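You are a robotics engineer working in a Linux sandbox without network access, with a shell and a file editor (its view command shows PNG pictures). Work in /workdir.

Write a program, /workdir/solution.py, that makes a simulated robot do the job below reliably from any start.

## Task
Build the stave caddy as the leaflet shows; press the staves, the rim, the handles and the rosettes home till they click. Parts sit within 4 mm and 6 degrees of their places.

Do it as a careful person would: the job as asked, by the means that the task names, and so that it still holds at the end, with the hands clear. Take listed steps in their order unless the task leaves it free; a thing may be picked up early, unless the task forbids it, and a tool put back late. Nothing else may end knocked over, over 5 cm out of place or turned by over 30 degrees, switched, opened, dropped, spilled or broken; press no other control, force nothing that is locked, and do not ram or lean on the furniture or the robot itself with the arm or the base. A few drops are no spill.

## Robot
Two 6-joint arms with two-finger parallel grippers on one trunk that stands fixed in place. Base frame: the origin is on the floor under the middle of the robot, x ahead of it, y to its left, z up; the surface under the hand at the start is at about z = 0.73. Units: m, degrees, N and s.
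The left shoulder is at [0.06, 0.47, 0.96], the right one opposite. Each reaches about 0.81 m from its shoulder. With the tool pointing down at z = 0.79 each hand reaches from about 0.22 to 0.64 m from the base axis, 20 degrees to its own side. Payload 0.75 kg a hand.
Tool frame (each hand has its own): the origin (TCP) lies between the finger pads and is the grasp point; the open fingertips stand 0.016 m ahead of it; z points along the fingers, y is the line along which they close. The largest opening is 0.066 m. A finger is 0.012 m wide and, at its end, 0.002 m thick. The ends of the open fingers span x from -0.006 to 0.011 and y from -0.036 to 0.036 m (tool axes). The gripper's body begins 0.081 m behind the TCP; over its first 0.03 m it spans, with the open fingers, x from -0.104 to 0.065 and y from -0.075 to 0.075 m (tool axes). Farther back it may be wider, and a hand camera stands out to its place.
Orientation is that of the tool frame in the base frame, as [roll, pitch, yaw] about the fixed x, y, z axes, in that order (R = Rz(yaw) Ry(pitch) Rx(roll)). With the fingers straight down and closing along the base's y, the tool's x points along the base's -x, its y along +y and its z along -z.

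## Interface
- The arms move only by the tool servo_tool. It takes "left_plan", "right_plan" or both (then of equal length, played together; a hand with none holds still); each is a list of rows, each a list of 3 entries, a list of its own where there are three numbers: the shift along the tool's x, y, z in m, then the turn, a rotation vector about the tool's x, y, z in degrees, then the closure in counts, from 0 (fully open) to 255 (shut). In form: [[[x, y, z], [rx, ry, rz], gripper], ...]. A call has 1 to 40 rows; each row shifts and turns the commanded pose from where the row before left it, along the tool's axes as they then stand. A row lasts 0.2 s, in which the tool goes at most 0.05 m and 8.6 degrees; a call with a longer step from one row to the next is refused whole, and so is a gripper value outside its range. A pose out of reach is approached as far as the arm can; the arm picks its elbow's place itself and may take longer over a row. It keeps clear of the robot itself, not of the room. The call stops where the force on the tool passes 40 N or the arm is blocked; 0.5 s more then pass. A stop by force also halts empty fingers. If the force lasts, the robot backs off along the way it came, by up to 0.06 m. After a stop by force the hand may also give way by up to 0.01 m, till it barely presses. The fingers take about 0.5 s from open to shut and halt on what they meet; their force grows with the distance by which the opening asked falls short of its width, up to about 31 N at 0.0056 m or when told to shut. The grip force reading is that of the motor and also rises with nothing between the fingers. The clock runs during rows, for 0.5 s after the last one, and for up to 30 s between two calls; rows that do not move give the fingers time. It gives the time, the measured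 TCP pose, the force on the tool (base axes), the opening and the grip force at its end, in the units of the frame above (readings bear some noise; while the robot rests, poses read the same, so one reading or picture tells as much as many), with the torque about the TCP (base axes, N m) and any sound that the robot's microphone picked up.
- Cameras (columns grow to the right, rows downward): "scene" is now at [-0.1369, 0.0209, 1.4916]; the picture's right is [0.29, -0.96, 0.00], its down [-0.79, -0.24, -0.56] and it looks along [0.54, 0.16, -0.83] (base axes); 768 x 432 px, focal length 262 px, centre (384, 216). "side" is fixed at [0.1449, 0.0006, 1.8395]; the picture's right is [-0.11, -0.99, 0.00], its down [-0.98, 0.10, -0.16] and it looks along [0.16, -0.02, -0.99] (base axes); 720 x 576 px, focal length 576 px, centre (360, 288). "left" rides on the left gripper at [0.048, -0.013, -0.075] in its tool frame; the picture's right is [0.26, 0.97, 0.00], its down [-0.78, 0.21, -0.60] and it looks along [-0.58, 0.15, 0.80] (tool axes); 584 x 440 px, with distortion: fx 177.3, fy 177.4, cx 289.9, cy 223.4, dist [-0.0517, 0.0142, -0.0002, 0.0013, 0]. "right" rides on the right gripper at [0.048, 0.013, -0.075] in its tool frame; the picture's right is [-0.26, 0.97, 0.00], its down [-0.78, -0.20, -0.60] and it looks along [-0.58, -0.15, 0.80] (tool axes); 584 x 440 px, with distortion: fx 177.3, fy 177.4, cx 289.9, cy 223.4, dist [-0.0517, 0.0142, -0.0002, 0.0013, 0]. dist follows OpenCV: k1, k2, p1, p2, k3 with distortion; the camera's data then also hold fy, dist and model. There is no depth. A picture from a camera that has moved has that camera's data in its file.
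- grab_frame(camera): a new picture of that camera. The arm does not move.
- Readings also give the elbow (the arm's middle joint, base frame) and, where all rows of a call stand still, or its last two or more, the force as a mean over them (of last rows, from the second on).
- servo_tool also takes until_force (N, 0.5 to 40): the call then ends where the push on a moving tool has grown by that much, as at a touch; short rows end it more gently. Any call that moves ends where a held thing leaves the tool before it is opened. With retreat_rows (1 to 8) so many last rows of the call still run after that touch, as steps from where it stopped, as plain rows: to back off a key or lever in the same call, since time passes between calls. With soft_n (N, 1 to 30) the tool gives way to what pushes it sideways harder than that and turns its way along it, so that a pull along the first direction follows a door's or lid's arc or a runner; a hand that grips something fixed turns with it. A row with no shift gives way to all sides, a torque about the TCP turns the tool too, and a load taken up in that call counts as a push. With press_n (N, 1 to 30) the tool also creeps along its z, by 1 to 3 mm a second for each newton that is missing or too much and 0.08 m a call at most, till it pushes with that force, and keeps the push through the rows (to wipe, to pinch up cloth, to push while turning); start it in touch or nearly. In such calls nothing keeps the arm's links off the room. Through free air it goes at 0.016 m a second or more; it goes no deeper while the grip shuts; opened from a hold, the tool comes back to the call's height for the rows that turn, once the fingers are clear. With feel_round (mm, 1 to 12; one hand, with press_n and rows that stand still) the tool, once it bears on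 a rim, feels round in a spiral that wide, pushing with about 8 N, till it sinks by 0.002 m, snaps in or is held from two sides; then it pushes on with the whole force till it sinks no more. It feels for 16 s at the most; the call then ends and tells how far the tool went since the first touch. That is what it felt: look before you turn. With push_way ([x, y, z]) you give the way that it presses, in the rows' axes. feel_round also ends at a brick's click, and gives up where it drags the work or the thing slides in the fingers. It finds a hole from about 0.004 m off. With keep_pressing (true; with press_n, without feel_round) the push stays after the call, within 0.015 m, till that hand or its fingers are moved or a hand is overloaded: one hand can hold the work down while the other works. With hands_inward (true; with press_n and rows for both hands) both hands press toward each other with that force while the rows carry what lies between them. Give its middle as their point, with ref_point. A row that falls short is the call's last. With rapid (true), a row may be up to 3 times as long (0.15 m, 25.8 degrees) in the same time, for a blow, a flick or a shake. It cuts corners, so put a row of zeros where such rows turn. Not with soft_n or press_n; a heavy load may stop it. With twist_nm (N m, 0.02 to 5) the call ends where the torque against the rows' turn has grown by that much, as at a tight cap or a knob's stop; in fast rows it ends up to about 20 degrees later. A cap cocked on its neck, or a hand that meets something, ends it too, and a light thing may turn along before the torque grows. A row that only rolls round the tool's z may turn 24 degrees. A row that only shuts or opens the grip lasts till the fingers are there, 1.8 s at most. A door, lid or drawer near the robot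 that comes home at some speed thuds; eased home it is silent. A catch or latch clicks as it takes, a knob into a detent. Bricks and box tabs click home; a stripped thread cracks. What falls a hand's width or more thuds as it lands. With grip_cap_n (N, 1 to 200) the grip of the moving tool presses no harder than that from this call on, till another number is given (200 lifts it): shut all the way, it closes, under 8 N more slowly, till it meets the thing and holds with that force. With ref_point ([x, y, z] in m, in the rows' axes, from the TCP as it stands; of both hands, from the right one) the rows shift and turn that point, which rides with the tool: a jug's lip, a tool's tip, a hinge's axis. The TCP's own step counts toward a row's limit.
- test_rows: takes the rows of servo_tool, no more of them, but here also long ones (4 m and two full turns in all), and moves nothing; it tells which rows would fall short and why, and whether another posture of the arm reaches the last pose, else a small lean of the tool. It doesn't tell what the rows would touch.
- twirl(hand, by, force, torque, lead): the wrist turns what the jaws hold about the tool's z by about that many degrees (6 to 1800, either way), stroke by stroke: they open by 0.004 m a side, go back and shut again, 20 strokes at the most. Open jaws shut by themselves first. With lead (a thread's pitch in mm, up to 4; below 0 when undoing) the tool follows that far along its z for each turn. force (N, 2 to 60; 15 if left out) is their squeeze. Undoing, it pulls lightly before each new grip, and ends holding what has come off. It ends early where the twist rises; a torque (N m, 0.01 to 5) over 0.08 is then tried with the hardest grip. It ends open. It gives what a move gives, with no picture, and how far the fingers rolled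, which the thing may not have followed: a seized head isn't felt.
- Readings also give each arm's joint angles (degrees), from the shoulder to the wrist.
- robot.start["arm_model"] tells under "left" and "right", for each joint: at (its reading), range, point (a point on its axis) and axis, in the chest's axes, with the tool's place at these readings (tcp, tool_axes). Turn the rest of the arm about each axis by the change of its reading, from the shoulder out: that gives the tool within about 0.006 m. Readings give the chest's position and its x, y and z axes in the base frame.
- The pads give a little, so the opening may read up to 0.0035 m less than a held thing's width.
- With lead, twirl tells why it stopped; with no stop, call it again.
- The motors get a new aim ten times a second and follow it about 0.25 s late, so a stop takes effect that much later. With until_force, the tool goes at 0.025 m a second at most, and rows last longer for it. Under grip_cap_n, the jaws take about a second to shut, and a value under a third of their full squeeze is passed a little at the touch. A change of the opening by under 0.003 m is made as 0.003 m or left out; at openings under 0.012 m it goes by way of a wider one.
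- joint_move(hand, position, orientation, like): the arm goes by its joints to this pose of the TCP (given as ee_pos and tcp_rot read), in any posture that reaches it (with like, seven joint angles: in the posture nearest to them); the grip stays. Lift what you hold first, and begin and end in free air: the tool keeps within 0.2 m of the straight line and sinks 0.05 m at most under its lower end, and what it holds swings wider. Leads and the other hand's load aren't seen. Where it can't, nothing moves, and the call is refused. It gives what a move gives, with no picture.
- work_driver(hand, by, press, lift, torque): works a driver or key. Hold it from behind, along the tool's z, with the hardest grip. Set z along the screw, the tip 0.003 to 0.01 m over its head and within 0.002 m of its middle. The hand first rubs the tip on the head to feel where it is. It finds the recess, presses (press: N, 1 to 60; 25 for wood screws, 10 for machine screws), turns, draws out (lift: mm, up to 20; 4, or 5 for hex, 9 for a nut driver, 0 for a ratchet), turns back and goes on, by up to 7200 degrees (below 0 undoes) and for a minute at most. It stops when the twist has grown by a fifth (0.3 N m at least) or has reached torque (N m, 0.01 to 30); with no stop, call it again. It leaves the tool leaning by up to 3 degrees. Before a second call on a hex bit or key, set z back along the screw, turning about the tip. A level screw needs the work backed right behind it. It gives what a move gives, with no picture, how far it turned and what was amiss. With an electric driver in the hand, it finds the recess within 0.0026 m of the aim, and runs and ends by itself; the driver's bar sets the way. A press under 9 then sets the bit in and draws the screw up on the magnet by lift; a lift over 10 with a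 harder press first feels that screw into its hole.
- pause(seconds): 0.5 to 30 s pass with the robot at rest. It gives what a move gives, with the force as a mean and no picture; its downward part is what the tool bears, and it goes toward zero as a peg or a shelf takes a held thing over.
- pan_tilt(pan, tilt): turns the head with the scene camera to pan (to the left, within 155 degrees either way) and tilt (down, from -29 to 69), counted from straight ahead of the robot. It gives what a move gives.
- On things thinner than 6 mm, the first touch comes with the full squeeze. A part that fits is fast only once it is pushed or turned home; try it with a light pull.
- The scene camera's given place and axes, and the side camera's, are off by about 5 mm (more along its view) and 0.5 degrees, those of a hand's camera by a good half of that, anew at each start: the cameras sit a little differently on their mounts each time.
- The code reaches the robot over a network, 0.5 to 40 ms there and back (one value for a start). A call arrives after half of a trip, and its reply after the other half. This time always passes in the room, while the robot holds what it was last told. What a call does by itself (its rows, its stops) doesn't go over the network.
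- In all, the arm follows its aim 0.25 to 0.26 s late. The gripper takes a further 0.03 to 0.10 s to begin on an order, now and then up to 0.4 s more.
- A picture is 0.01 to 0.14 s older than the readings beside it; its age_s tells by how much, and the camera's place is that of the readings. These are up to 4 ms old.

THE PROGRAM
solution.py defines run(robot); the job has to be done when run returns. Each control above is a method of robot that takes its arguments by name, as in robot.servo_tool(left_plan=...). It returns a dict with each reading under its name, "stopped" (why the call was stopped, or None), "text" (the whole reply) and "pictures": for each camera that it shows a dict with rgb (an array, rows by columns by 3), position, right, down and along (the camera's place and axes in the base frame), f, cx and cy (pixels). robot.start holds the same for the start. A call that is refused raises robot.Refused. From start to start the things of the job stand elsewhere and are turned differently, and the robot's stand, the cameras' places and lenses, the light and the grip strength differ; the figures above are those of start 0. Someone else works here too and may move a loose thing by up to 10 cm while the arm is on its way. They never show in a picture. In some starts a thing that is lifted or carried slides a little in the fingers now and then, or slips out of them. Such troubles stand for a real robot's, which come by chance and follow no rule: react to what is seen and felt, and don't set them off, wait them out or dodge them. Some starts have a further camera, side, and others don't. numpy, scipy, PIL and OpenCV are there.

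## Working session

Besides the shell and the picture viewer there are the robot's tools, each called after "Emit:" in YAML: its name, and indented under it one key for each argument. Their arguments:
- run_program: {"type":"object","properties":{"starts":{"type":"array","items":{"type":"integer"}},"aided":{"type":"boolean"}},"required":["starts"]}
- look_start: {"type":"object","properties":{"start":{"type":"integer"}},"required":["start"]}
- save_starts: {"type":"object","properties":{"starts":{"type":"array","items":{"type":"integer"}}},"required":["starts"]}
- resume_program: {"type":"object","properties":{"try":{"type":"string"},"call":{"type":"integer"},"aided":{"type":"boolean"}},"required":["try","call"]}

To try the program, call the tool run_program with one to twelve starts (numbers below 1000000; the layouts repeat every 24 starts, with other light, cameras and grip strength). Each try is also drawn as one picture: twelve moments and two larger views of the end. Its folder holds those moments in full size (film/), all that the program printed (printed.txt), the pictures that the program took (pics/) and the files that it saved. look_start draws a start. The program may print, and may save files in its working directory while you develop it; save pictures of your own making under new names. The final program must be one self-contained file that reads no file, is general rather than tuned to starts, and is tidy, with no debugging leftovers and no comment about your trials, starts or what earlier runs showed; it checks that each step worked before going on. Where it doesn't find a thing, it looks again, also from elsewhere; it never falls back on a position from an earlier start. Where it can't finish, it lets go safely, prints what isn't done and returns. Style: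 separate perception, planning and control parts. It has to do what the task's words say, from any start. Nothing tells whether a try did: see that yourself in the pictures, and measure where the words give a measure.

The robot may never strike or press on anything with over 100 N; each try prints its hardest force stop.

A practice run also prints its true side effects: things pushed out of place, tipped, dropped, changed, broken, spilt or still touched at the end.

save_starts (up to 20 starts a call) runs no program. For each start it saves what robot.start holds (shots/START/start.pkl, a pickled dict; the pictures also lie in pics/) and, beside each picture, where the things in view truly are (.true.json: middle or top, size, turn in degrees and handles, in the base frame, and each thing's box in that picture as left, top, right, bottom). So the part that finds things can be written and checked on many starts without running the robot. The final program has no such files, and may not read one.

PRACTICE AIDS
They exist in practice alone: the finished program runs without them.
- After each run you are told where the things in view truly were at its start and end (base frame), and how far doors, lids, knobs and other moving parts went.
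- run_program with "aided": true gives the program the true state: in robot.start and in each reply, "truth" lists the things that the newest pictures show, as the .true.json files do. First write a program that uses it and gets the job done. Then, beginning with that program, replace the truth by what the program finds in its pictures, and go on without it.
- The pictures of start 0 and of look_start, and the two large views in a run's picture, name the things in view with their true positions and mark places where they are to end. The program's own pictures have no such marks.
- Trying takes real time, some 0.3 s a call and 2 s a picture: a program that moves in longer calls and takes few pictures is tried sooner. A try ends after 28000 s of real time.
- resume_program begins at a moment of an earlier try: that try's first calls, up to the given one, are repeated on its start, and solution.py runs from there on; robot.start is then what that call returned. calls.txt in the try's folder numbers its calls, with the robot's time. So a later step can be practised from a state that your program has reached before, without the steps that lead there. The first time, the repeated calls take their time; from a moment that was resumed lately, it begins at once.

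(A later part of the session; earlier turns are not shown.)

```bash
cd /workdir/dev; cat src/20_view.py; cat /tmp/ds1.py /tmp/ds2.py /tmp/ds0.py; cat x6.py
```

```text
# ======================================================================================
# Perception: pictures
# ======================================================================================

class View:
    """A picture with its lens and the pose of its camera."""

    def __init__(self, picture, camera=None, joints=None, width=None):
        self.rgb = np.asarray(picture["rgb"], np.float32)
        self.focal = np.array([picture["f"], picture.get("fy", picture["f"])], float)
        self.centre = np.array([picture["cx"], picture["cy"]], float)
        self.dist = np.array(picture.get("dist", np.zeros(5)), float)
        if camera is None:
            axes = np.column_stack([picture["right"], picture["down"], picture["along"]])
            camera = pose(picture["position"], Rotation.from_matrix(axes).as_matrix())
        self.camera, self.joints, self.width = camera, joints, width
        self.free = np.ones(self.rgb.shape[:2], np.float32)
        self.cache = {}

    @property
    def eye(self):
        return self.camera[:3, 3]

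    def project(self, points, camera=None):
        camera = self.camera if camera is None else camera
        p = (np.asarray(points) - camera[:3, 3]) @ camera[:3, :3]
        depth = np.maximum(p[..., 2], 1e-4)
        x, y = p[..., 0] / depth, p[..., 1] / depth
        k1, k2, p1, p2, _ = self.dist
        r2 = np.minimum(x * x + y * y, 6.0)
        k = 1 + k1 * r2 + k2 * r2 * r2
        u = x * k + 2 * p1 * x * y + p2 * (r2 + 2 * x * x)
        v = y * k + p1 * (r2 + 2 * y * y) + 2 * p2 * x * y
        return np.stack([u, v], -1) * self.focal + self.centre

    def rays(self, pixels):
        matrix = np.array([[self.focal[0], 0, self.centre[0]], [0, self.focal[1], self.centre[1]], [0, 0, 1]])
        pixels = np.asarray(pixels, float)
        flat = cv2.undistortPoints(pixels.reshape(-1, 1, 2), matrix, self.dist)[:, 0]
        rays = unit(np.column_stack([flat, np.ones(len(flat))])) @ self.camera[:3, :3].T
        return rays.reshape(pixels.shape[:-1] + (3,))

    def on_level(self, pixels, z):
        """The points at height z that these pixels show."""
        rays = self.rays(pixels)
        return self.eye + rays * ((z - self.eye[2]) / np.minimum(rays[..., 2], -1e-3))[..., None]

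    def read(self, pixels, image=None):
        """Values of the picture, or of another layer of it, between the pixels; zero outside."""
        pixels = np.asarray(pixels)
        count = pixels.size // 2
        flat = np.zeros((-(-count // 1024) * 1024, 2), np.float32)
        flat[:count] = np.clip(pixels.reshape(-1, 2), -1e4, 1e4)
        image = self.rgb if image is None else image
        values = cv2.remap(image, flat.reshape(-1, 1024, 2), None, cv2.INTER_LINEAR)
        return values.reshape((-1,) + image.shape[2:])[:count].reshape(pixels.shape[:-1] + image.shape[2:])

    def shows(self, points):
        """Which points lie in the picture and clear of the fingers."""
        return self.read(self.project(points), self.free) > 0.99

    def hide(self, corners, camera=None):
        """Marks what a convex body with these corners hides; its part behind the lens is cut off."""
        camera = self.camera if camera is None else camera
        depth = (corners - camera[:3, 3]) @ camera[:3, 2] - 2 * MM
        cuts = [corners[a] + (corners[b] - corners[a]) * depth[a] / (depth[a] - depth[b])
                for a in np.flatnonzero(depth > 0) for b in np.flatnonzero(depth <= 0)]
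        if depth.max() > 0:
            pixels = self.project(np.vstack([corners[depth > 0], *cuts]), camera)
            cv2.fillConvexPoly(self.free, cv2.convexHull(np.round(pixels).astype(np.int32)), 0)

    def shrunk(self, factor):
        """A coarser copy of the view, in which the grain of a near thing no longer shows."""
        view = copy.copy(self)
        view.rgb, view.free = (cv2.resize(layer, None, fx=1 / factor, fy=1 / factor, interpolation=cv2.INTER_AREA)
                               for layer in (self.rgb, self.free))
        view.focal, view.centre, view.cache = self.focal / factor, (self.centre + 0.5) / factor - 0.5, {}
        return view

    def riding_with(self, other):
        """A copy of the view for looking at what is held: nothing is hidden, and its camera is where the other's is."""
        view = copy.copy(self)
        view.free, view.camera = np.ones_like(self.free), other.camera
        return view

    def behind(self, bodies):
        """A copy of the view in which these convex bodies hide what lies behind them."""
        view = copy.copy(self)
        view.free = self.free.copy()
        for corners in bodies:
            view.hide(corners)
        return view


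def gauss_newton(residuals, start, rounds=6, step=1e-3):
    """Least squares for small, well-scaled problems."""
    x = np.array(start, float)
    for _ in range(rounds):
        r = residuals(x)
        jacobian = np.column_stack([(residuals(x + step * e) - r) / step for e in np.eye(len(x))])
        change = np.linalg.lstsq(jacobian, -r, rcond=None)[0]
        x += change
        if np.abs(change).max() < 2e-3:
            break
    return x


def soften(errors, scale):
    """Errors in units of scale, with the large ones made to count little."""
    e = errors / scale
    return np.sign(e) * 2 * np.sqrt(np.log1p(e * e / 4))


# ======================================================================================
# Perception: the hand's own fingers
# ======================================================================================

# Outline edges of the finger on the tool's +y side, from its inner face (mm), the side on
# which the background lies, and the number of points to check on each.
FINGER_EDGES = [((9.36, 5.30, 9.38), (16.54, 20.48, -26.12), 1, 12),
                ((2.68, 0.08, 16.89), (-2.10, 0.08, 16.43), -1, 5),
                ((-5.12, 0.93, 7.83), (-23.49, 6.00, -43.57), -1, 14)]
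FINGER_HULLS = [[(7.5, 0, 18), (7.5, 3, 18), (-6, 0, 18), (-6, 3, 18), (18, 23, -28), (18, 4, -28),
                 (-30, 6, -58), (-30, 30, -58)],
                [(19, 4, -28), (19, 24, -28), (25, 6, -37), (25, 28, -37), (27, 6, -48), (27, 30, -48),
                 (-30, 6, -58), (-30, 45, -58), (25, 6, -68), (25, 45, -68)]]
MOUNT_SPREAD = np.array([3.0, 3.0, 3.0, 0.3, 0.3, 0.3])


def finger_outline(view, mount, shifts=np.zeros(3)):
    """Pixels on the outline of both fingers, and the normals that point to the background."""
    pixels, normals = [], []
    for side in (-1, 1):
        for a, b, outward, count in FINGER_EDGES:
            points = (np.linspace(a, b, count) * MM + [0, view.width / 2, 0]) * [1, side, 1]
            u = view.project(points - shifts[..., None, :], mount)
            t = unit(np.gradient(u, axis=-2))
            pixels.append(u)
            normals.append(t[..., ::-1] * [1, -1] * outward * side)
    return np.concatenate(pixels, -2), np.concatenate(normals, -2)


def mask_fingers(view, mount):
    """Marks what the fingers and the gripper's body hide."""
    for side, hull in itertools.product((-1, 1), FINGER_HULLS):
        view.hide((np.array(hull) * MM + [0, view.width / 2, 0]) * [1, side, 1], mount)
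    view.free[345:] = 0
    view.free = cv2.erode(view.free, np.ones((3, 3), np.uint8))


def sight_fingers(chain, views):
    """The mount error that the open fingers show, and their measured outline."""
    view = views[0]
    light = np.mean([v.rgb.max(2) for v in views], axis=0)
    shifts = np.array(list(itertools.product(range(-11, 12), repeat=3)), float)
    u, n = finger_outline(view, chain.nominal_mount, shifts * MM)
    outside = np.minimum(view.read(u + 1.5 * n, light), view.read(u + 5 * n, light))
    scores = np.clip(outside - view.read(u - 1.5 * n, light), -60, 90).sum(1)
    fits = []
    for _ in range(4):
        best = shifts[scores.argmax()]
        scores[np.linalg.norm(shifts - best, axis=1) < 4] = -np.inf
        error = np.r_[best, 0, 0, 0]
        for reach in (2.5, 1.5, 1.0):
            outline = trace_fingers(view, chain.mount(error), light, reach)
            error = gauss_newton(lambda e: np.r_[finger_errors(chain, outline, e), e / MOUNT_SPREAD], error, 3)
        close = np.abs(finger_errors(chain, outline, error)) < 1.5
        fits.append((outline[2][close].sum(), error, outline))
    return max(fits, key=lambda f: f[0])[1:]


def trace_fingers(view, mount, light, reach):
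    """The dark-to-light edges next to the expected outline, and a weight for each."""
    u, n = finger_outline(view, mount)
    steps = np.arange(-reach - 2, reach + 2.01, 0.25)
    profiles = view.read(u[:, None] + n[:, None] * steps[:, None], light)
    first = (profiles[:, 12:-4] - profiles[:, 4:-12]).argmax(1)
    windows = np.array([p[k:k + 17] for p, k in zip(profiles, first)])
    low, high = windows[:, :2].mean(1), windows[:, -2:].mean(1)
    share = np.clip((high[:, None] - windows) / np.maximum(high - low, 1)[:, None], 0, 1)
    edge = u + n * (steps[first] + 0.25 * (share.sum(1) - 0.5))[:, None]
    return view, edge, np.clip((high - low - 25) / 40, 0, 1)


def finger_errors(chain, outline, mount_error):
    view, edge, weight = outline
    u, n = finger_outline(view, chain.mount(mount_error))
    return soften(((edge - u) * n).sum(1), 0.25) * weight

from off import *
D=pickle.load(open('/tmp/ds.pkl','rb'))
import sys
def rod_guesses(view, middle, half, count=6):
    chart = Chart(middle, half, TRAY + 0.012, 1.5 * MM)
    pixels=view.project(chart.points)
    red,green,blue=np.moveaxis(view.read(pixels)+10,-1,0)
    wood=(np.clip((red/blue-1.3)/0.3,0,1)*(red>green)*(green>1.12*blue)).astype(np.float32)
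    yaws=np.arange(0,180,4); maps=[]
    for yaw in yaws:
        edges=edge_strength(view,chart.points,heading(yaw))[0].astype(np.float32)
        def line(layer,aside,lo=0,hi=42):
            k=chart.stencil(lambda x,y:(np.abs(x)<hi*MM)*(np.abs(x)>=lo*MM)*np.clip(1-np.abs(y-aside)/chart.cell,0,1),0.07,yaw)
            return cv2.filter2D(layer,-1,k/k.sum(),borderType=cv2.BORDER_CONSTANT)
        a,b=line(edges,4.5*MM),line(edges,-4.5*MM)
        beyond=np.minimum(line(edges,4.5*MM,54,68),line(edges,-4.5*MM,54,68))
        maps.append((0.7*np.minimum(a,b)+0.15*(a+b)-0.3*np.maximum(beyond,0))*line(wood,0))
    maps=np.array(maps); best,which,found=maps.max(0),maps.argmax(0),[]
    for _ in range(count):
        cell=np.unravel_index(best.argmax(),best.shape); p=chart.points[cell]; yaw=yaws[which[cell]]
        found.append((p,yaw,best[cell]))
        l=(chart.points-p)@spin(2,yaw)
        best[(np.abs(l[...,0])<0.05)&(np.abs(l[...,1])<0.008)]=-1
    return found
def masked(v,job):
    v=v.behind([apply(job.places["base"], STAVE_CORE + hole - HOLE_DEPTH * UP) for hole in STAVE_HOLES[job.standing]])
    return v.behind([apply(job.places['rack'],STAVE_CORE+p) for p in RACK_PLACES[job.racked]])
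def one(d):
    job=ck(d['r'],d['ck']); v=masked(getview(d['r'],d['n']),job)
    mid=v.on_level(np.array([290.,140.]),TRAY)
    t0=time.time(); G=rod_guesses(v,mid,0.22); t=time.time()-t0
    tr=[v.on_level(v.project(c),TRAY+0.012) for c,_,_ in d['staves']]
    vis=[v.shows(c[None])[0] and np.abs(c-mid)[:2].max()<0.19 for c,_,_ in d['staves']]
    hit=[[i for i,q in enumerate(tr) if np.linalg.norm(q-p)<0.018] for p,_,_ in G]
    im=draw(v,scale=1.5)
    for (p,yaw,s),h in zip(G,hit):
        u=(v.project(np.array([p+0.048*heading(yaw),p-0.048*heading(yaw)]))*1.5).astype(int)
        cv2.line(im,tuple(u[0]),tuple(u[1]),(0,255,0) if h else (255,0,0),1); cv2.putText(im,'%.2f'%s,tuple(u[0]),0,0.5,(0,120,0) if h else (255,0,0),2)
    cv2.imwrite('/tmp/ds_%s_%d.png'%(d['r'],d['n']),im[:520])
    return '%s %d vis %d found %d: %s %.1fs'%(d['r'],d['n'],sum(vis),len(set(sum(hit,[]))),' '.join(('%.2f*' if h else '%.2f')%g[2] for g,h in zip(G,hit)),t)
if __name__=='__main__':
    from multiprocessing import Pool
    with Pool(2) as p:
        for r in p.imap(one,D[::2]): print(r)
import sys; sys.path.insert(0,'/tmp')
from ds1 import *
def rod_parts(view, middles, axes):
    middles, axes = middles[..., None, :], axes[..., None, :]
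    along = np.r_[np.linspace(-42, 42, 13), -64, -56, 56, 64][:, None] * MM
    strength, shown = cord_edges(view, middles + along * axes, axes, STAVE_RADIUS)
    n=np.maximum(shown[...,:13].sum(-1),1)
    sides = strength[..., :13].sum(-1)/n
    beyond = np.maximum(strength[..., 13:].reshape(strength.shape[:-1]+(2,2)).mean(-1).min(0),0).max(-1)
    side = unit(np.cross(axes, middles - view.eye))
    front = np.cross(axes, side)
    out = np.array([-1, -1, 1, 1])[:, None] * axes
    tips = middles + STAVE_LENGTH/2 * out + np.array([-1.3, 1.3, -1.3, 1.3])[:, None] * MM * side + 2.5*MM*front*np.sign((front*(middles-view.eye)).sum(-1,keepdims=True))*-np.sign((out*(middles-view.eye)).sum(-1,keepdims=True))
    e,es = edge_strength(view, tips, side)
    ends = e.sum(-1)/np.maximum(es.sum(-1),2)
    px=view.project(middles + along[:13] * axes); ok=view.read(px,view.free)>0.99
    light=np.log(view.read(px)+15)
    red,green,blue=np.moveaxis(light,-1,0)
    wood=np.clip((red-blue-0.25)/0.2,0,1)*(red-green>0.08)*(green-blue>0.8*(red-green))
    step=np.linalg.norm(np.diff(light,axis=-2),axis=-1)
    ok2=ok[...,1:]&ok[...,:-1]
    even=(ok2/(1+(step/0.15)**2)).sum(-1)/np.maximum(ok2.sum(-1),1)
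    wood=(wood*ok).sum(-1)/np.maximum(ok.sum(-1),1)
    return 0.7*sides.min(0)+0.3*sides.mean(0), ends, beyond, wood, even, shown[...,:13].mean((0,-1))
def like(views,mid,ax,parts=False):
    P=np.array([rod_parts(v,mid,ax) for v in views]); w=P[:,5:]
    s,e,b,wood,even=(P[:,:5]*w).sum(0)/np.maximum(w.sum(0),1.3)
    if parts: return np.array([s,e,b,wood,even,w.sum(0)[0]])
    return (0.75*s+0.25*e-0.2*b)*(0.5+0.5*wood)*(0.5+0.5*even)
def fit_rod(views,p,yaw):
    v=views[0]; px=v.project(np.array([p+0.045*heading(yaw),p-0.045*heading(yaw)]))
    zs=TABLE+STAVE_RADIUS+np.arange(0,0.058,0.004)
    E=np.array([v.on_level(px,z) for z in zs])
    a,b=np.repeat(E[:,0],len(zs),0),np.tile(E[:,1],(len(zs),1))
    ax=np.repeat(unit(a-b),11,0); mid=np.repeat((a+b)/2,11,0)+np.tile(np.arange(-20,21,4),len(a))[:,None]*MM*ax
    s=like(views,mid,ax); k=s.argmax(); F=turn_onto(UP,ax[k])
    def rods(t): return mid[k]+t[:,:3]@F.T*MM, unit(np.c_[t[:,3:],np.full(len(t),48)]@F.T)
    best,sc=climb(lambda t:like(views,*rods(t)),np.zeros(5),(1.5,1.5,2.5,1.5,1.5),4)
    m,x=rods(best[None]); return m[0],x[0],sc,like(views,m,x,True)[:,0]
def case(ds):
    d=ds[0]; job=ck(d['r'],d['ck']); views=[masked(getview(e['r'],e['n']),job) for e in ds]; v=views[0]
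    mid=v.on_level(np.array([290.,140.]),TRAY); out=[]; t0=time.time()
    for p,yaw,s in rod_guesses(v,mid,0.22,8):
        m,x,sc,parts=fit_rod(views,p,yaw)
        err=min([(np.linalg.norm(c-m),c-m) for c,_,_ in d['staves']],key=lambda e:e[0],default=(1,0))
        if parts[5]>1.3: out.append((sc,'%s %d %s g%.2f s%.2f %s z%.0f pitch %.0f %s'%(d['r'],d['n'],'TRUE ' if err[0]<0.014 else 'false',s,sc,parts,m[2]*1000,np.degrees(np.arcsin(x[2])),(err[1]*1000).round(1) if err[0]<0.03 else (m*1000).round(0))))
    return out
if __name__=='__main__':
    by={(d['r'],d['n']):d for d in D}
    sets=[('058',(249,251)),('058',(416,418,420)),('058',(420,416,428)),('058',(443,441,445)),('058',(428,430,426)),('058',(184,186)),('059',(308,310)),('059',(310,308)),('059',(252,254)),('060',(344,346,350)),('060',(350,348,358)),('060',(358,360,356)),('060',(373,375,379)),('060',(346,352,348))]
    from multiprocessing import Pool
    with Pool(2) as p: R=sum(p.map(case,[[by[r,n] for n in ns] for r,ns in sets]),[])
    R.sort(key=lambda r:-r[0])
    for r in R:
        if r[0]>0.33 or 'TRUE' in r[1]: print(r[1])
from off import *
# dataset of views with lying staves, in the calibrated frame
D=[]
for r in ('058','059','060'):
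    R=rec(r); L=open(rundir(r)+'/log.txt').read().split('\n')
    ns=[int(l[1:l.index(']')]) for l in L if '] view' in l]
    cks=sorted(int(f.split('_')[-1][:-4]) for f in glob.glob(rundir(r)+'/ck_*'))
    for n in ns:
        c=min([k for k in cks if k>=n],default=cks[-1]); job=ck(r,c)
        d=[d for d in R['views'] if d['n']==n][0]
        b=things('base',d['truth'])
        off=job.places['base'][:3,3]-np.array([*b[0]['centre'][:2],BASE_TOP]) if b else off
        S=[]
        for t in things('stave',d['truth']):
            if t['tilt']>20:
                S.append((np.array(t['centre'])+off,t['yaw'],t['tilt']))
        D.append(dict(r=r,n=n,ck=c,staves=S,off=off))
pickle.dump(D,open('/tmp/ds.pkl','wb')); print(len(D),[d['off']*1000 for d in D[::12]])
print([t for t in things('stave',d['truth']) if t['tilt']>20][:2])

DROP = [None]
_rows_to = Arm.rows_to
def rows_to(self, aim, eased):
    rows = _rows_to(self, aim, eased)
    if DROP[0] is not None and self.closure == 255:
        for row in rows:
            DROP[0] -= 1
            if DROP[0] < 0: row[2] = 190
        if DROP[0] < 0:
            log("DROPPING at", self.command[:3, 3]); DROP[0] = None; self.closure = 190
    return rows
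Arm.rows_to = rows_to
def lying(): return [(t["centre"], t["yaw"], t["tilt"]) for t in things("stave") if t["centre"][2] < 0.78 or t["tilt"] > 5]
def next_hole(job):
    holes = apply(job.places["base"], STAVE_HOLES)
    job.hole = np.where(job.standing, 0, np.linalg.norm(holes - job.right.chain.shoulder, axis=1)).argmax()
def drop_one(job, row):
    arm = job.right; next_hole(job); job.misses, job.earlier_clicks = 0, job.clicks
    job.take_stave(arm); DROP[0] = row
    try:
        _sight = globals()["sight_held_stave"]
        job.put_stave(arm)
    except Trouble as t: log("T", t)
    DROP[0] = None
    job.back_off(arm)
def drops(job, seed):
    rng = np.random.default_rng(seed); arm = job.right
    _push = Job.push_home
    for k in range(10):
        if not job.racked.any(): break
        if k in (1, 4, 5, 7):
            next_hole(job); job.persist(arm, job.take_stave, job.put_stave, job.stave_sits); continue
        Job.push_home = lambda *a: (_ for _ in ()).throw(Trouble("no push"))
        drop_one(job, int(rng.integers(2, 30)))
        Job.push_home = _push
        arm.closure = 0
        for view, spot in job.sweep(arm, [(0.33, -0.02), (0.42, -0.2)]): log("view", lying())
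        checkpoint(job, "dropped")
    for view, spot in job.sweep(arm, RIGHT_SPOTS[:5] + MIDDLE_SPOTS[:6]): log("view", lying())
    job.park(arm)
    for view, spot in job.sweep(job.left, MIDDLE_SPOTS[:4]): log("view", lying())
```

```bash
cd /workdir/dev; cat src/40_edges.py src/47_handle.py; cat ed.py mres.sh off.py
```

```text
# ======================================================================================
# Perception: outlines
# ======================================================================================

def edge_strength(view, points, tangents):
    """How clearly an edge runs through each point along its tangent (-1 to 1), and whether it shows."""
    if "edges" not in view.cache:
        fine = cv2.resize(np.log(view.rgb + 25), None, fx=2, fy=2, interpolation=cv2.INTER_CUBIC)
        fine = cv2.GaussianBlur(fine, (0, 0), 0.9)
        gx, gy = cv2.Sobel(fine, cv2.CV_32F, 1, 0) / 4, cv2.Sobel(fine, cv2.CV_32F, 0, 1) / 4
        view.cache["edges"] = np.dstack([(gx * gx).mean(2), (gx * gy).mean(2), (gy * gy).mean(2)])
    pixels = view.project(points)
    tx, ty = np.moveaxis(unit(view.project(points + tangents * MM) - pixels), -1, 0)
    xx, xy, yy = np.moveaxis(view.read(2 * pixels + 0.5, view.cache["edges"]), -1, 0)
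    along = np.sqrt(np.maximum(xx * tx * tx + 2 * xy * tx * ty + yy * ty * ty, 0))
    across = np.sqrt(np.maximum(xx + yy - along * along, 0))
    shown = view.read(pixels, view.free) > 0.99
    return shown * (across - along) / (across + 0.06), shown


def cord_edges(view, centres, tangents, radius, flat=None):
    """Edge strengths on both sides of a round cord, or of one drawn out by the vector flat."""
    side = unit(np.cross(tangents, centres - view.eye))
    offset = radius * side
    if flat is not None:
        offset = offset + np.sign((side * flat).sum(-1, keepdims=True)) * flat
    return edge_strength(view, np.stack([centres + offset, centres - offset]), tangents)


def rod_score(views, feet, tops, count=8):
    """How clearly the views show both sides of staves that run from these feet to these tops."""
    shares = np.linspace(0, 1, count)[:, None]
    centres = feet[..., None, :] + shares * (tops - feet)[..., None, :]
    total, weight = 0.0, 0.0
    for view in views:
        strength, shown = cord_edges(view, centres, unit(tops - feet)[..., None, :], STAVE_RADIUS)
        sides = strength.sum(-1)
        total = total + 0.5 * sides.mean(0) + 0.5 * sides.min(0)
        weight = weight + shown.sum(-1).mean(0)
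    return total / np.maximum(weight, 0.7 * count)


def standing_score(views, places, low, high):
    """rod_score for upright staves, between two heights."""
    flat = np.asarray(places)[..., :3] * [1, 1, 0]
    return rod_score(views, flat + low * UP, flat + high * UP)


def climb(score, start, steps, rounds=5):
    """Searches ever finer grids about the best parameters so far; returns them and their score."""
    best, steps = np.array(start, float), np.array(steps, float)
    reach = range(-2, 3) if len(best) <= 3 else range(-1, 2)
    grid = np.array(list(itertools.product(reach, repeat=len(best))))
    for _ in range(rounds):
        trials = best + grid * steps
        scores = score(trials)
        best, steps = trials[scores.argmax()], steps * (0.5 if len(best) <= 3 else 0.7)
    return best, scores.max()


def laid_out(trials, points, shift=True):
    """A model's points (or, without shift, its directions) for each trial of x, y and yaw."""
    turned = (points[:, 0] + 1j * points[:, 1]) * np.exp(1j * np.radians(trials[:, 2:3]))
    if shift:
        turned = turned + trials[:, :1] + 1j * trials[:, 1:2]
    return np.stack([turned.real, turned.imag, np.broadcast_to(points[:, 2], turned.shape)], -1)


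def trial_of(place):
    return np.array([place[0, 3], place[1, 3], yaw_of(place)])


class Chart:
    """A grid on a level plane, for looking at the table from straight above."""

    def __init__(self, middle, half, z, cell):
        self.cell = cell
        steps = np.arange(-round(half / cell), round(half / cell) + 1) * cell
        self.points = np.stack(np.broadcast_arrays(middle[0] + steps[None, :], middle[1] + steps[:, None], z), -1)

    def of(self, view, layer=None):
        return view.read(view.project(self.points), layer)

    def stencil(self, paint, half, yaw):
        """A small chart of a model, turned by yaw; paint gives its value at a model's x and y."""
        steps = np.arange(-round(half / self.cell), round(half / self.cell) + 1) * self.cell
        local = (steps[None, :] + 1j * steps[:, None]) * np.exp(-1j * np.radians(yaw))
        return paint(local.real, local.imag).astype(np.float32)

    def matches(self, layer, paint, half, yaws, count, apart):
        """The best places (x, y, yaw, score) of a stencil on a layer, no two closer than apart."""
        layer = layer.astype(np.float32)
        maps = np.array([cv2.filter2D(layer, -1, self.stencil(paint, half, yaw), borderType=cv2.BORDER_CONSTANT)
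                         for yaw in yaws])
        best, which, found = maps.max(0), maps.argmax(0), []
        for _ in range(count):
            cell = np.unravel_index(best.argmax(), best.shape)
            found.append((*self.points[cell][:2], yaws[which[cell]], best[cell]))
            best[np.linalg.norm(self.points - self.points[cell], axis=2) < apart] = -np.inf
        return found


def box_distance(x, y, half_x, half_y, radius=0.0):
    """Distance beyond the outline of a rectangle with rounded corners; negative inside."""
    dx, dy = np.abs(x) - half_x + radius, np.abs(y) - half_y + radius
    return np.hypot(np.maximum(dx, 0), np.maximum(dy, 0)) + np.minimum(np.maximum(dx, dy), 0) - radius


def trace(view, points, tangents, image, reach):
    """The edges next to an outline: their pixels, normals and weights; NaN weighs what is hidden."""
    pixels = view.project(points)
    normals = unit(view.project(points + tangents * MM) - pixels)[:, ::-1] * [1, -1]
    steps = np.arange(-reach - 1.25, reach + 1.26, 0.25)
    profiles = view.read(pixels[:, None] + normals[:, None] * steps[:, None], image).reshape(len(points), len(steps), -1)
    slopes, steps = np.sqrt(np.mean((profiles[:, 8:] - profiles[:, :-8]) ** 2, axis=2)), steps[4:-4]
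    peaks = (slopes[:, 1:-1] >= slopes[:, :-2]) & (slopes[:, 1:-1] >= slopes[:, 2:])
    ranks = peaks * slopes[:, 1:-1] * np.exp(-(steps[1:-1] / reach) ** 2)
    best, rows = ranks.argmax(1) + 1, np.arange(len(points))
    before, top, after = (slopes[rows, best + k] for k in (-1, 0, 1))
    offsets = steps[best] + 0.125 * np.clip((after - before) / np.maximum(2 * top - before - after, 1e-6), -1, 1)
    weights = (ranks.max(1) > 0) * np.clip((top - 5) / 15, 0, 1)
    shown = view.read(pixels, view.free) > 0.99
    return pixels + normals * offsets[:, None], normals, np.where(shown, weights, np.nan)


def fit_outline(views, outline, spread, start=None, layer=None, reaches=(3.0, 2.0, 1.5)):
    """Fits a model to the edges in some views.

    outline(parameters, eye) gives the model's points and tangents; each parameter is expected
    within its spread of zero. Returns the parameters, and for each view and point how well an
    edge bears it out (0 to 1; NaN where it is hidden).
    """
    spread = np.array(spread, float)
    x = np.zeros(len(spread)) if start is None else start / spread
    images = [view.rgb if layer is None else layer(view) for view in views]

    def misses(x):
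        return np.array([((view.project(outline(x * spread, view.eye)[0]) - edge) * normal).sum(1)
                         for view, (edge, normal, _) in zip(views, traces)])

    for reach in reaches:
        traces = [trace(view, *outline(x * spread, view.eye), image, reach) for view, image in zip(views, images)]
        weights = np.array([t[2] for t in traces])
        x = gauss_newton(lambda x: np.r_[(soften(misses(x), 0.15 * reach) * np.nan_to_num(weights)).ravel(),
                                         soften(x, 1.0)], x, 3)
    return x * spread, weights * (np.abs(misses(x)) < 0.8)


def support(marks, least=0.3):
    """The share of an outline's visible points that edges bear out; less if too few are visible."""
    return np.nansum(marks) / max(np.isfinite(marks).sum(), least * np.size(marks))


def circles(centres, radius, count=10):
    """Points and tangents of level circles."""
    angles = 2 * np.pi * np.arange(count) / count
    out = np.column_stack([np.cos(angles), np.sin(angles), np.zeros(count)])
    points = np.reshape(centres, (-1, 1, 3)) + radius * out
    return points.reshape(-1, 3), np.tile(np.cross(UP, out), (len(points), 1))


def box_sides(half_x, half_y, inset, count):
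    """Points along a rectangle's four sides, short of its corners, and their outward normals."""
    points, normals = [], []
    for angle, (out, along) in zip((0, 90, 180, 270), itertools.cycle([(half_x, half_y), (half_y, half_x)])):
        points += [out * heading(angle) + s * heading(angle + 90) for s in np.linspace(inset - along, along - inset, count)]
        normals += [heading(angle)] * count
    return np.array(points), np.array(normals)


ANY_LEVEL = (10, 10, 10, 10)


def moved(place, change):
    """A level pose shifted along the base's x and y (mm), turned and, with a fourth number, raised."""
    shift = np.array([change[0], change[1], sum(change[3:])]) * MM
    return flat_pose(*place[:3, 3] + shift, yaw_of(place) + change[2])


def fit_load(view, tool, load, outline, reaches=(3, 2, 1.5)):
    """The pose in the tool frame of a part that may have slid or swung in the fingers, and its support.

    outline(pose, eye) gives the part's points and tangents.
    """
    def moved_outline(change, eye):
        return outline(nudged(tool, change) @ load, eye)

    trials = np.array([(x, 0, z, 0, swing, 0) for x in range(-8, 9, 2) for z in range(-4, 11, 2) for swing in range(-16, 17, 2)])
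    points, tangents = np.swapaxes([moved_outline(trial, view.eye) for trial in trials], 0, 1)
    starts = [np.zeros(6), trials[edge_strength(view, points, tangents)[0].mean(1).argmax()]]
    fits = [fit_outline([view], moved_outline, (3, 1, 3, 3, 5, 2), start, reaches=reaches) for start in starts]
    change, marks = max(fits, key=lambda fit: support(fit[1]))
    note("load", change, [support(f[1]) for f in fits])
    return nudged(np.eye(4), change) @ load, support(marks)


def handle_outline(place, eye):
    """Points and tangents of a handle's outer outline, as seen from the eye."""
    corners = apply(place, HANDLE_CORNERS)
    bars = np.roll(corners, -1, 0) - corners
    rays = unit(corners - eye)
    facing = np.sign((eye - place[:3, 3]) @ place[:3, 1])
    sides = facing * unit(np.cross(bars, rays))
    straight = (corners + HANDLE_RADIUS * sides)[:, None] + np.linspace(0.05, 0.95, 12)[:, None] * bars[:, None]
    before = np.roll(sides, 1, 0)
    onward = facing * np.cross(rays, before)
    bends = np.arccos(np.clip((before * sides).sum(1), -1, 1))[:, None, None] * np.linspace(0.2, 0.8, 4)[:, None]
    outward = np.cos(bends) * before[:, None] + np.sin(bends) * onward[:, None]
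    points = np.concatenate([straight, corners[:, None] + HANDLE_RADIUS * outward], 1)
    tangents = np.concatenate([np.broadcast_to(unit(bars)[:, None], straight.shape), np.cross(rays[:, None], outward)], 1)
    return points.reshape(-1, 3), tangents.reshape(-1, 3)


def sight_held_handle(views, tool, load):
    """The pose in the tool frame of the handle in the fingers; the last view was taken at this tool pose."""
    views = [view.riding_with(views[-1]) for view in views]
    change, marks = fit_outline(views, lambda c, eye: handle_outline(tool @ nudged(load, c), eye), (3, 0.5, 1.5, 0.5, 0.7, 0.5),
                                reaches=(5, 3, 2, 1.5))
    note("held handle", change, support(marks))
    return nudged(load, change * [1, 0, 1, 0, 1, 0])


def handle_shows(view, place):
    """The share of a handle's top that the view shows grey and wrapped."""
    top = apply(place, np.linspace(*HANDLE_CORNERS[1:3], 24))
    pixels = view.project(top[view.shows(top)])
    if len(pixels) < 8:
        return 0.0
    red, _, blue = view.read(pixels).T
    return np.mean((view.read(pixels, roughness(view)) > 0.4) & (blue > 0.68 * red))


def redness(view):
    if "red" not in view.cache:
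        view.cache["red"] = np.log(view.rgb + 10) @ np.float32([100, -170, 70])
    return view.cache["red"]


def yarn_colours(view):
    return np.log(view.rgb + 10) @ np.float32([[150, 0], [-200, 60], [50, 0]])


def heart_outline(place):
    points, tangents = circles(HEART_TOP * UP, HEART_RADIUS, 24)
    return apply(place, points), tangents @ place[:3, :3].T


def rosette_likeness(view, middle, places):
    """How well rosettes at these poses explain the red and the cream about a point (1 at best)."""
    points = Chart(middle, 0.03, middle[2], 1.25 * MM).points
    points = points[view.shows(points)]
    if not len(points):
        return np.zeros(len(places))
    pixels = view.project(points)
    red, blue = view.read(pixels, redness(view)), view.read(pixels)[:, 2] + 10
    plain, full = np.percentile(red, (40, 97))
    red = np.clip(2 * (red - plain) / max(full - plain, 30) - 0.4, 0, 1)
    cream = np.clip(2 * blue / np.average(blue, weights=red + 1e-3) - 2.4, 0, 1) * (1 - red)
    eyes, rays = (view.eye - places[:, None, :3, 3]) @ places[:, :3, :3], (points - view.eye) @ places[:, :3, :3]
    depths = []
    for height, radius, half in ROSETTE_BALLS:
        eye, ray = (eyes - height * UP) / (radius, radius, half), rays / (radius, radius, half)
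        nearest = -(eye * ray).sum(-1) / (ray * ray).sum(-1)
        inside = (1 - ((eye + nearest[..., None] * ray) ** 2).sum(-1)) / (ray * ray).sum(-1)
        depths.append(np.where(inside > 0, nearest - np.sqrt(np.abs(inside)), np.inf))
    petals, heart, _ = (depths == np.min(depths, 0)) & np.isfinite(depths)
    return (petals @ (2 * red - 1) + heart @ (2 * cream - 1)) / (red.sum() + heart.sum(1) + 30)


def fit_rosette(views, place, rise=0.1):
    """The pose of a rosette that stands or has tipped over, from a guess, and its likeness.

    rise is how far (mm) it may be from the guessed height.
    """
    middle = apply(place, ROSETTE_FACE * UP)

    def likeness(places):
        return np.mean([rosette_likeness(view, middle, np.array(places)) for view in views], 0)

    def lying(x, y, way, tilt=ROSETTE_TIPPED):
        turn = spin(2, way) @ spin(1, tilt)
        return pose((*middle[:2] + np.array([x, y]) * MM - ROSETTE_FACE * turn[:2, 2], place[2, 3]), turn)

    shift, marks = fit_outline(views, lambda shift, eye: heart_outline(shifted(lying(0, 0, 0, 0), shift * MM)), (3, 3, rise),
                               layer=redness, reaches=(4, 3, 2))
    standing = shifted(lying(0, 0, 0, 0), shift * MM)
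    trials = list(itertools.product(range(-8, 9, 4), range(-8, 9, 4), range(0, 360, 45)))
    start = trials[likeness([lying(*trial) for trial in trials]).argmax()]
    best, score = climb(lambda trials: likeness([lying(*trial) for trial in trials]), start, (1.5, 1.5, 12), 3)
    return max((standing, (likeness([standing])[0] + support(marks)) / 2), (lying(*best), score), key=lambda fit: fit[1])


def find_rosettes(view, middle, half, z):
    """Poses at which the view seems to show rosettes whose pins end at height z."""
    chart = Chart(middle, half, z + ROSETTE_FACE, 1.5 * MM)
    layer = view.shows(chart.points) * np.clip(chart.of(view, redness(view)), 0, 70)

    def paint(x, y):
        r = np.hypot(x, y) / ROSETTE_RADIUS
        petals, around = (r > 0.3) & (r < 0.9), (r > 1.2) & (r < 1.6)
        return petals / petals.sum() - around / around.sum()

    guesses = [pose((x, y, z)) for x, y, _, score in chart.matches(layer, paint, 0.025, [0], 4, 0.025) if score > 14]
    fits = [fit_rosette([view], guess) for guess in guesses]
    return [place for place, likeness in fits if likeness > 0.36]


PETAL_MIDDLES = np.array([spin(2, turn) @ PETAL_MIDDLE for turn in range(0, 360, 60) for _ in range(9)])
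PETAL_NORMALS = np.array([heading(turn + along) for turn in range(0, 360, 60) for along in range(-80, 81, 20)])


def rosette_outline(place, swell):
    """Points and tangents of a rosette's petals and heart; blur makes the red seem to swell."""
    heart, around = circles(HEART_TOP * UP, HEART_RADIUS - swell, 24)
    points = np.vstack([PETAL_MIDDLES + (PETAL_RADIUS + swell) * PETAL_NORMALS, heart])
    return apply(place, points), np.vstack([np.cross(UP, PETAL_NORMALS), around]) @ place[:3, :3].T


def sight_held_rosette(view, tool, load):
    """The pose in the tool frame of a rosette that may have slid or tipped in the fingers, and the fit's support.

    Its distance and its tilt show less clearly than its slide, and count less.
    """
    view, middle = view.riding_with(view), apply(load, ROSETTE_FACE * UP)
    sight = unit(middle - apply(inverse(tool), view.eye))
    squashed = tool @ np.diag([1, min(view.width / 0.029, 1), 1, 1])

    def slid(change):
        shift = (np.array([change[0], change[1], 0]) + change[2] * sight) * MM
        return pose(middle + shift, from_rotvec([change[3], change[4], 0])) @ pose(-middle) @ load @ flat_pose(0, 0, 0, change[5])

    def outline(change, eye):
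        return rosette_outline(squashed @ slid(change), change[6] * MM)

    trials = np.array([(x, 0, 0, 0, pitch, turn, 0) for x in range(-8, 9, 2) for pitch in (-10, 0, 10) for turn in range(-30, 30, 6)])
    scores = [edge_strength(view, *outline(trial, view.eye))[0].mean() for trial in trials]
    fits = [fit_outline([view], outline, (4, 0.5, 1.5, 5, 8, 100, 0.3), start, yarn_colours) for start in trials[np.argsort(scores)[-3:]]]
    change, marks = max(fits, key=lambda fit: support(fit[1]))
    note("held rosette", change, support(marks), view.width)
    return slid(change * [1, 1, 0.7, 0.7, 0.7, 1, 1]), support(marks)
def sub(f,a,b,n=1):
    f='/workdir/dev/src/'+f if not f.startswith('/') else f
    s=open(f).read(); assert a in s,(f,a); open(f,'w').write(s.replace(a,b,n))
def between(f,a,b,new):
    f='/workdir/dev/src/'+f if not f.startswith('/') else f
    s=open(f).read(); i=s.index(a); j=s.index(b,i+1) if b else len(s); open(f,'w').write(s[:i]+new+s[j:])
#!/bin/bash
# usage: mres.sh "CASES list" [extra scripts]
cd /workdir/dev; echo "CASES = $1" > ckname.py; shift; ./build.sh devlog.py ckname.py "$@" multi.py && python -c "import lib"
from lib import *
import pickle,json,glob,os,time
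np.set_printoptions(suppress=True,linewidth=220,precision=2)
def rundir(r): return r if os.path.isdir(r) else sorted(glob.glob(f'/workdir/runs/{r}*'))[0]
import functools
@functools.lru_cache(64)
def rec(r):
    R=pickle.load(open(rundir(r)+'/rec.pkl','rb'))
    for h in ('left','right'):
        fs=sorted((f for f in glob.glob(f'{rundir(r)}/pics/*_{h}.png') if not os.path.basename(f).startswith('000')),key=lambda f:int(os.path.basename(f).split('_')[0]))
        vs=[d for d in R['views'] if d['hand']==h]
        for d,f in zip(vs[::-1],fs[::-1]): d['file']=f
    return R
LENS=dict(f=177.3,fy=177.4,cx=289.9,cy=223.4,dist=[-0.0517,0.0142,-0.0002,0.0013,0])
import geo
_p=geo.start(0)['pictures']['right']; LENS={k:_p[k] for k in LENS}
def chain_of(d):
    ch=Chain(d['hand']); ch.offsets=d['offsets']; ch.mount_error=d['mount']; return ch
def load(r,d,ch=None):
    rgb=cv2.imread(d['file'])[...,::-1]
    ch=ch or chain_of(d)
    v=View(dict(LENS,rgb=rgb),ch.true_pose(d['joints'])@ch.mount(),d['joints'],d['width']); mask_fingers(v,ch.mount()); v.n=d['n']; v.truth=d.get('truth'); v.chain=ch; v.hand=d['hand']
    return v
def getview(r,n,ch=None): return load(r,[d for d in rec(r)['views'] if d['n']==n][0],ch)
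def bgr(v): return np.ascontiguousarray(np.clip(v.rgb if hasattr(v,'rgb') else v,0,255).astype(np.uint8)[...,::-1])
def draw(v,pts=(),scale=2,colour=(0,255,0),im=None,r=1):
    if im is None: im=cv2.resize(bgr(v),None,fx=scale,fy=scale,interpolation=cv2.INTER_CUBIC)
    for u in v.project(np.asarray(pts).reshape(-1,3)) if len(pts) else []:
        if np.abs(u).max()<2000: cv2.circle(im,tuple(int(round(c*16)) for c in (u+0.5)*scale-0.5),r*16,colour,-1,cv2.LINE_AA,4)
    return im
def ortho(v,frame,hx,hy,res=0.25e-3):
    xs=np.arange(-hx,hx,res)+res/2; ys=np.arange(-hy,hy,res)+res/2
    P=np.stack(np.broadcast_arrays(xs[None,:],-ys[:,None],0.),-1)
    u=v.project(apply(frame,P)).astype(np.float32)
    return cv2.remap(bgr(v),u,None,cv2.INTER_CUBIC)
from mont import mont
def things(name,truth): return [t for t in truth or [] if name in t['name']]
import lib as _lib
class _U(pickle.Unpickler):
    def persistent_load(self,i): return None
    def find_class(self,m,n): return getattr(_lib,n) if hasattr(_lib,n) and isinstance(getattr(_lib,n),type) and not m.startswith(('numpy','scipy')) else super().find_class(m,n)
def ck(r,n): return _U(open(rundir(r)+'/ck_%d.pkl'%n,'rb')).load()
```

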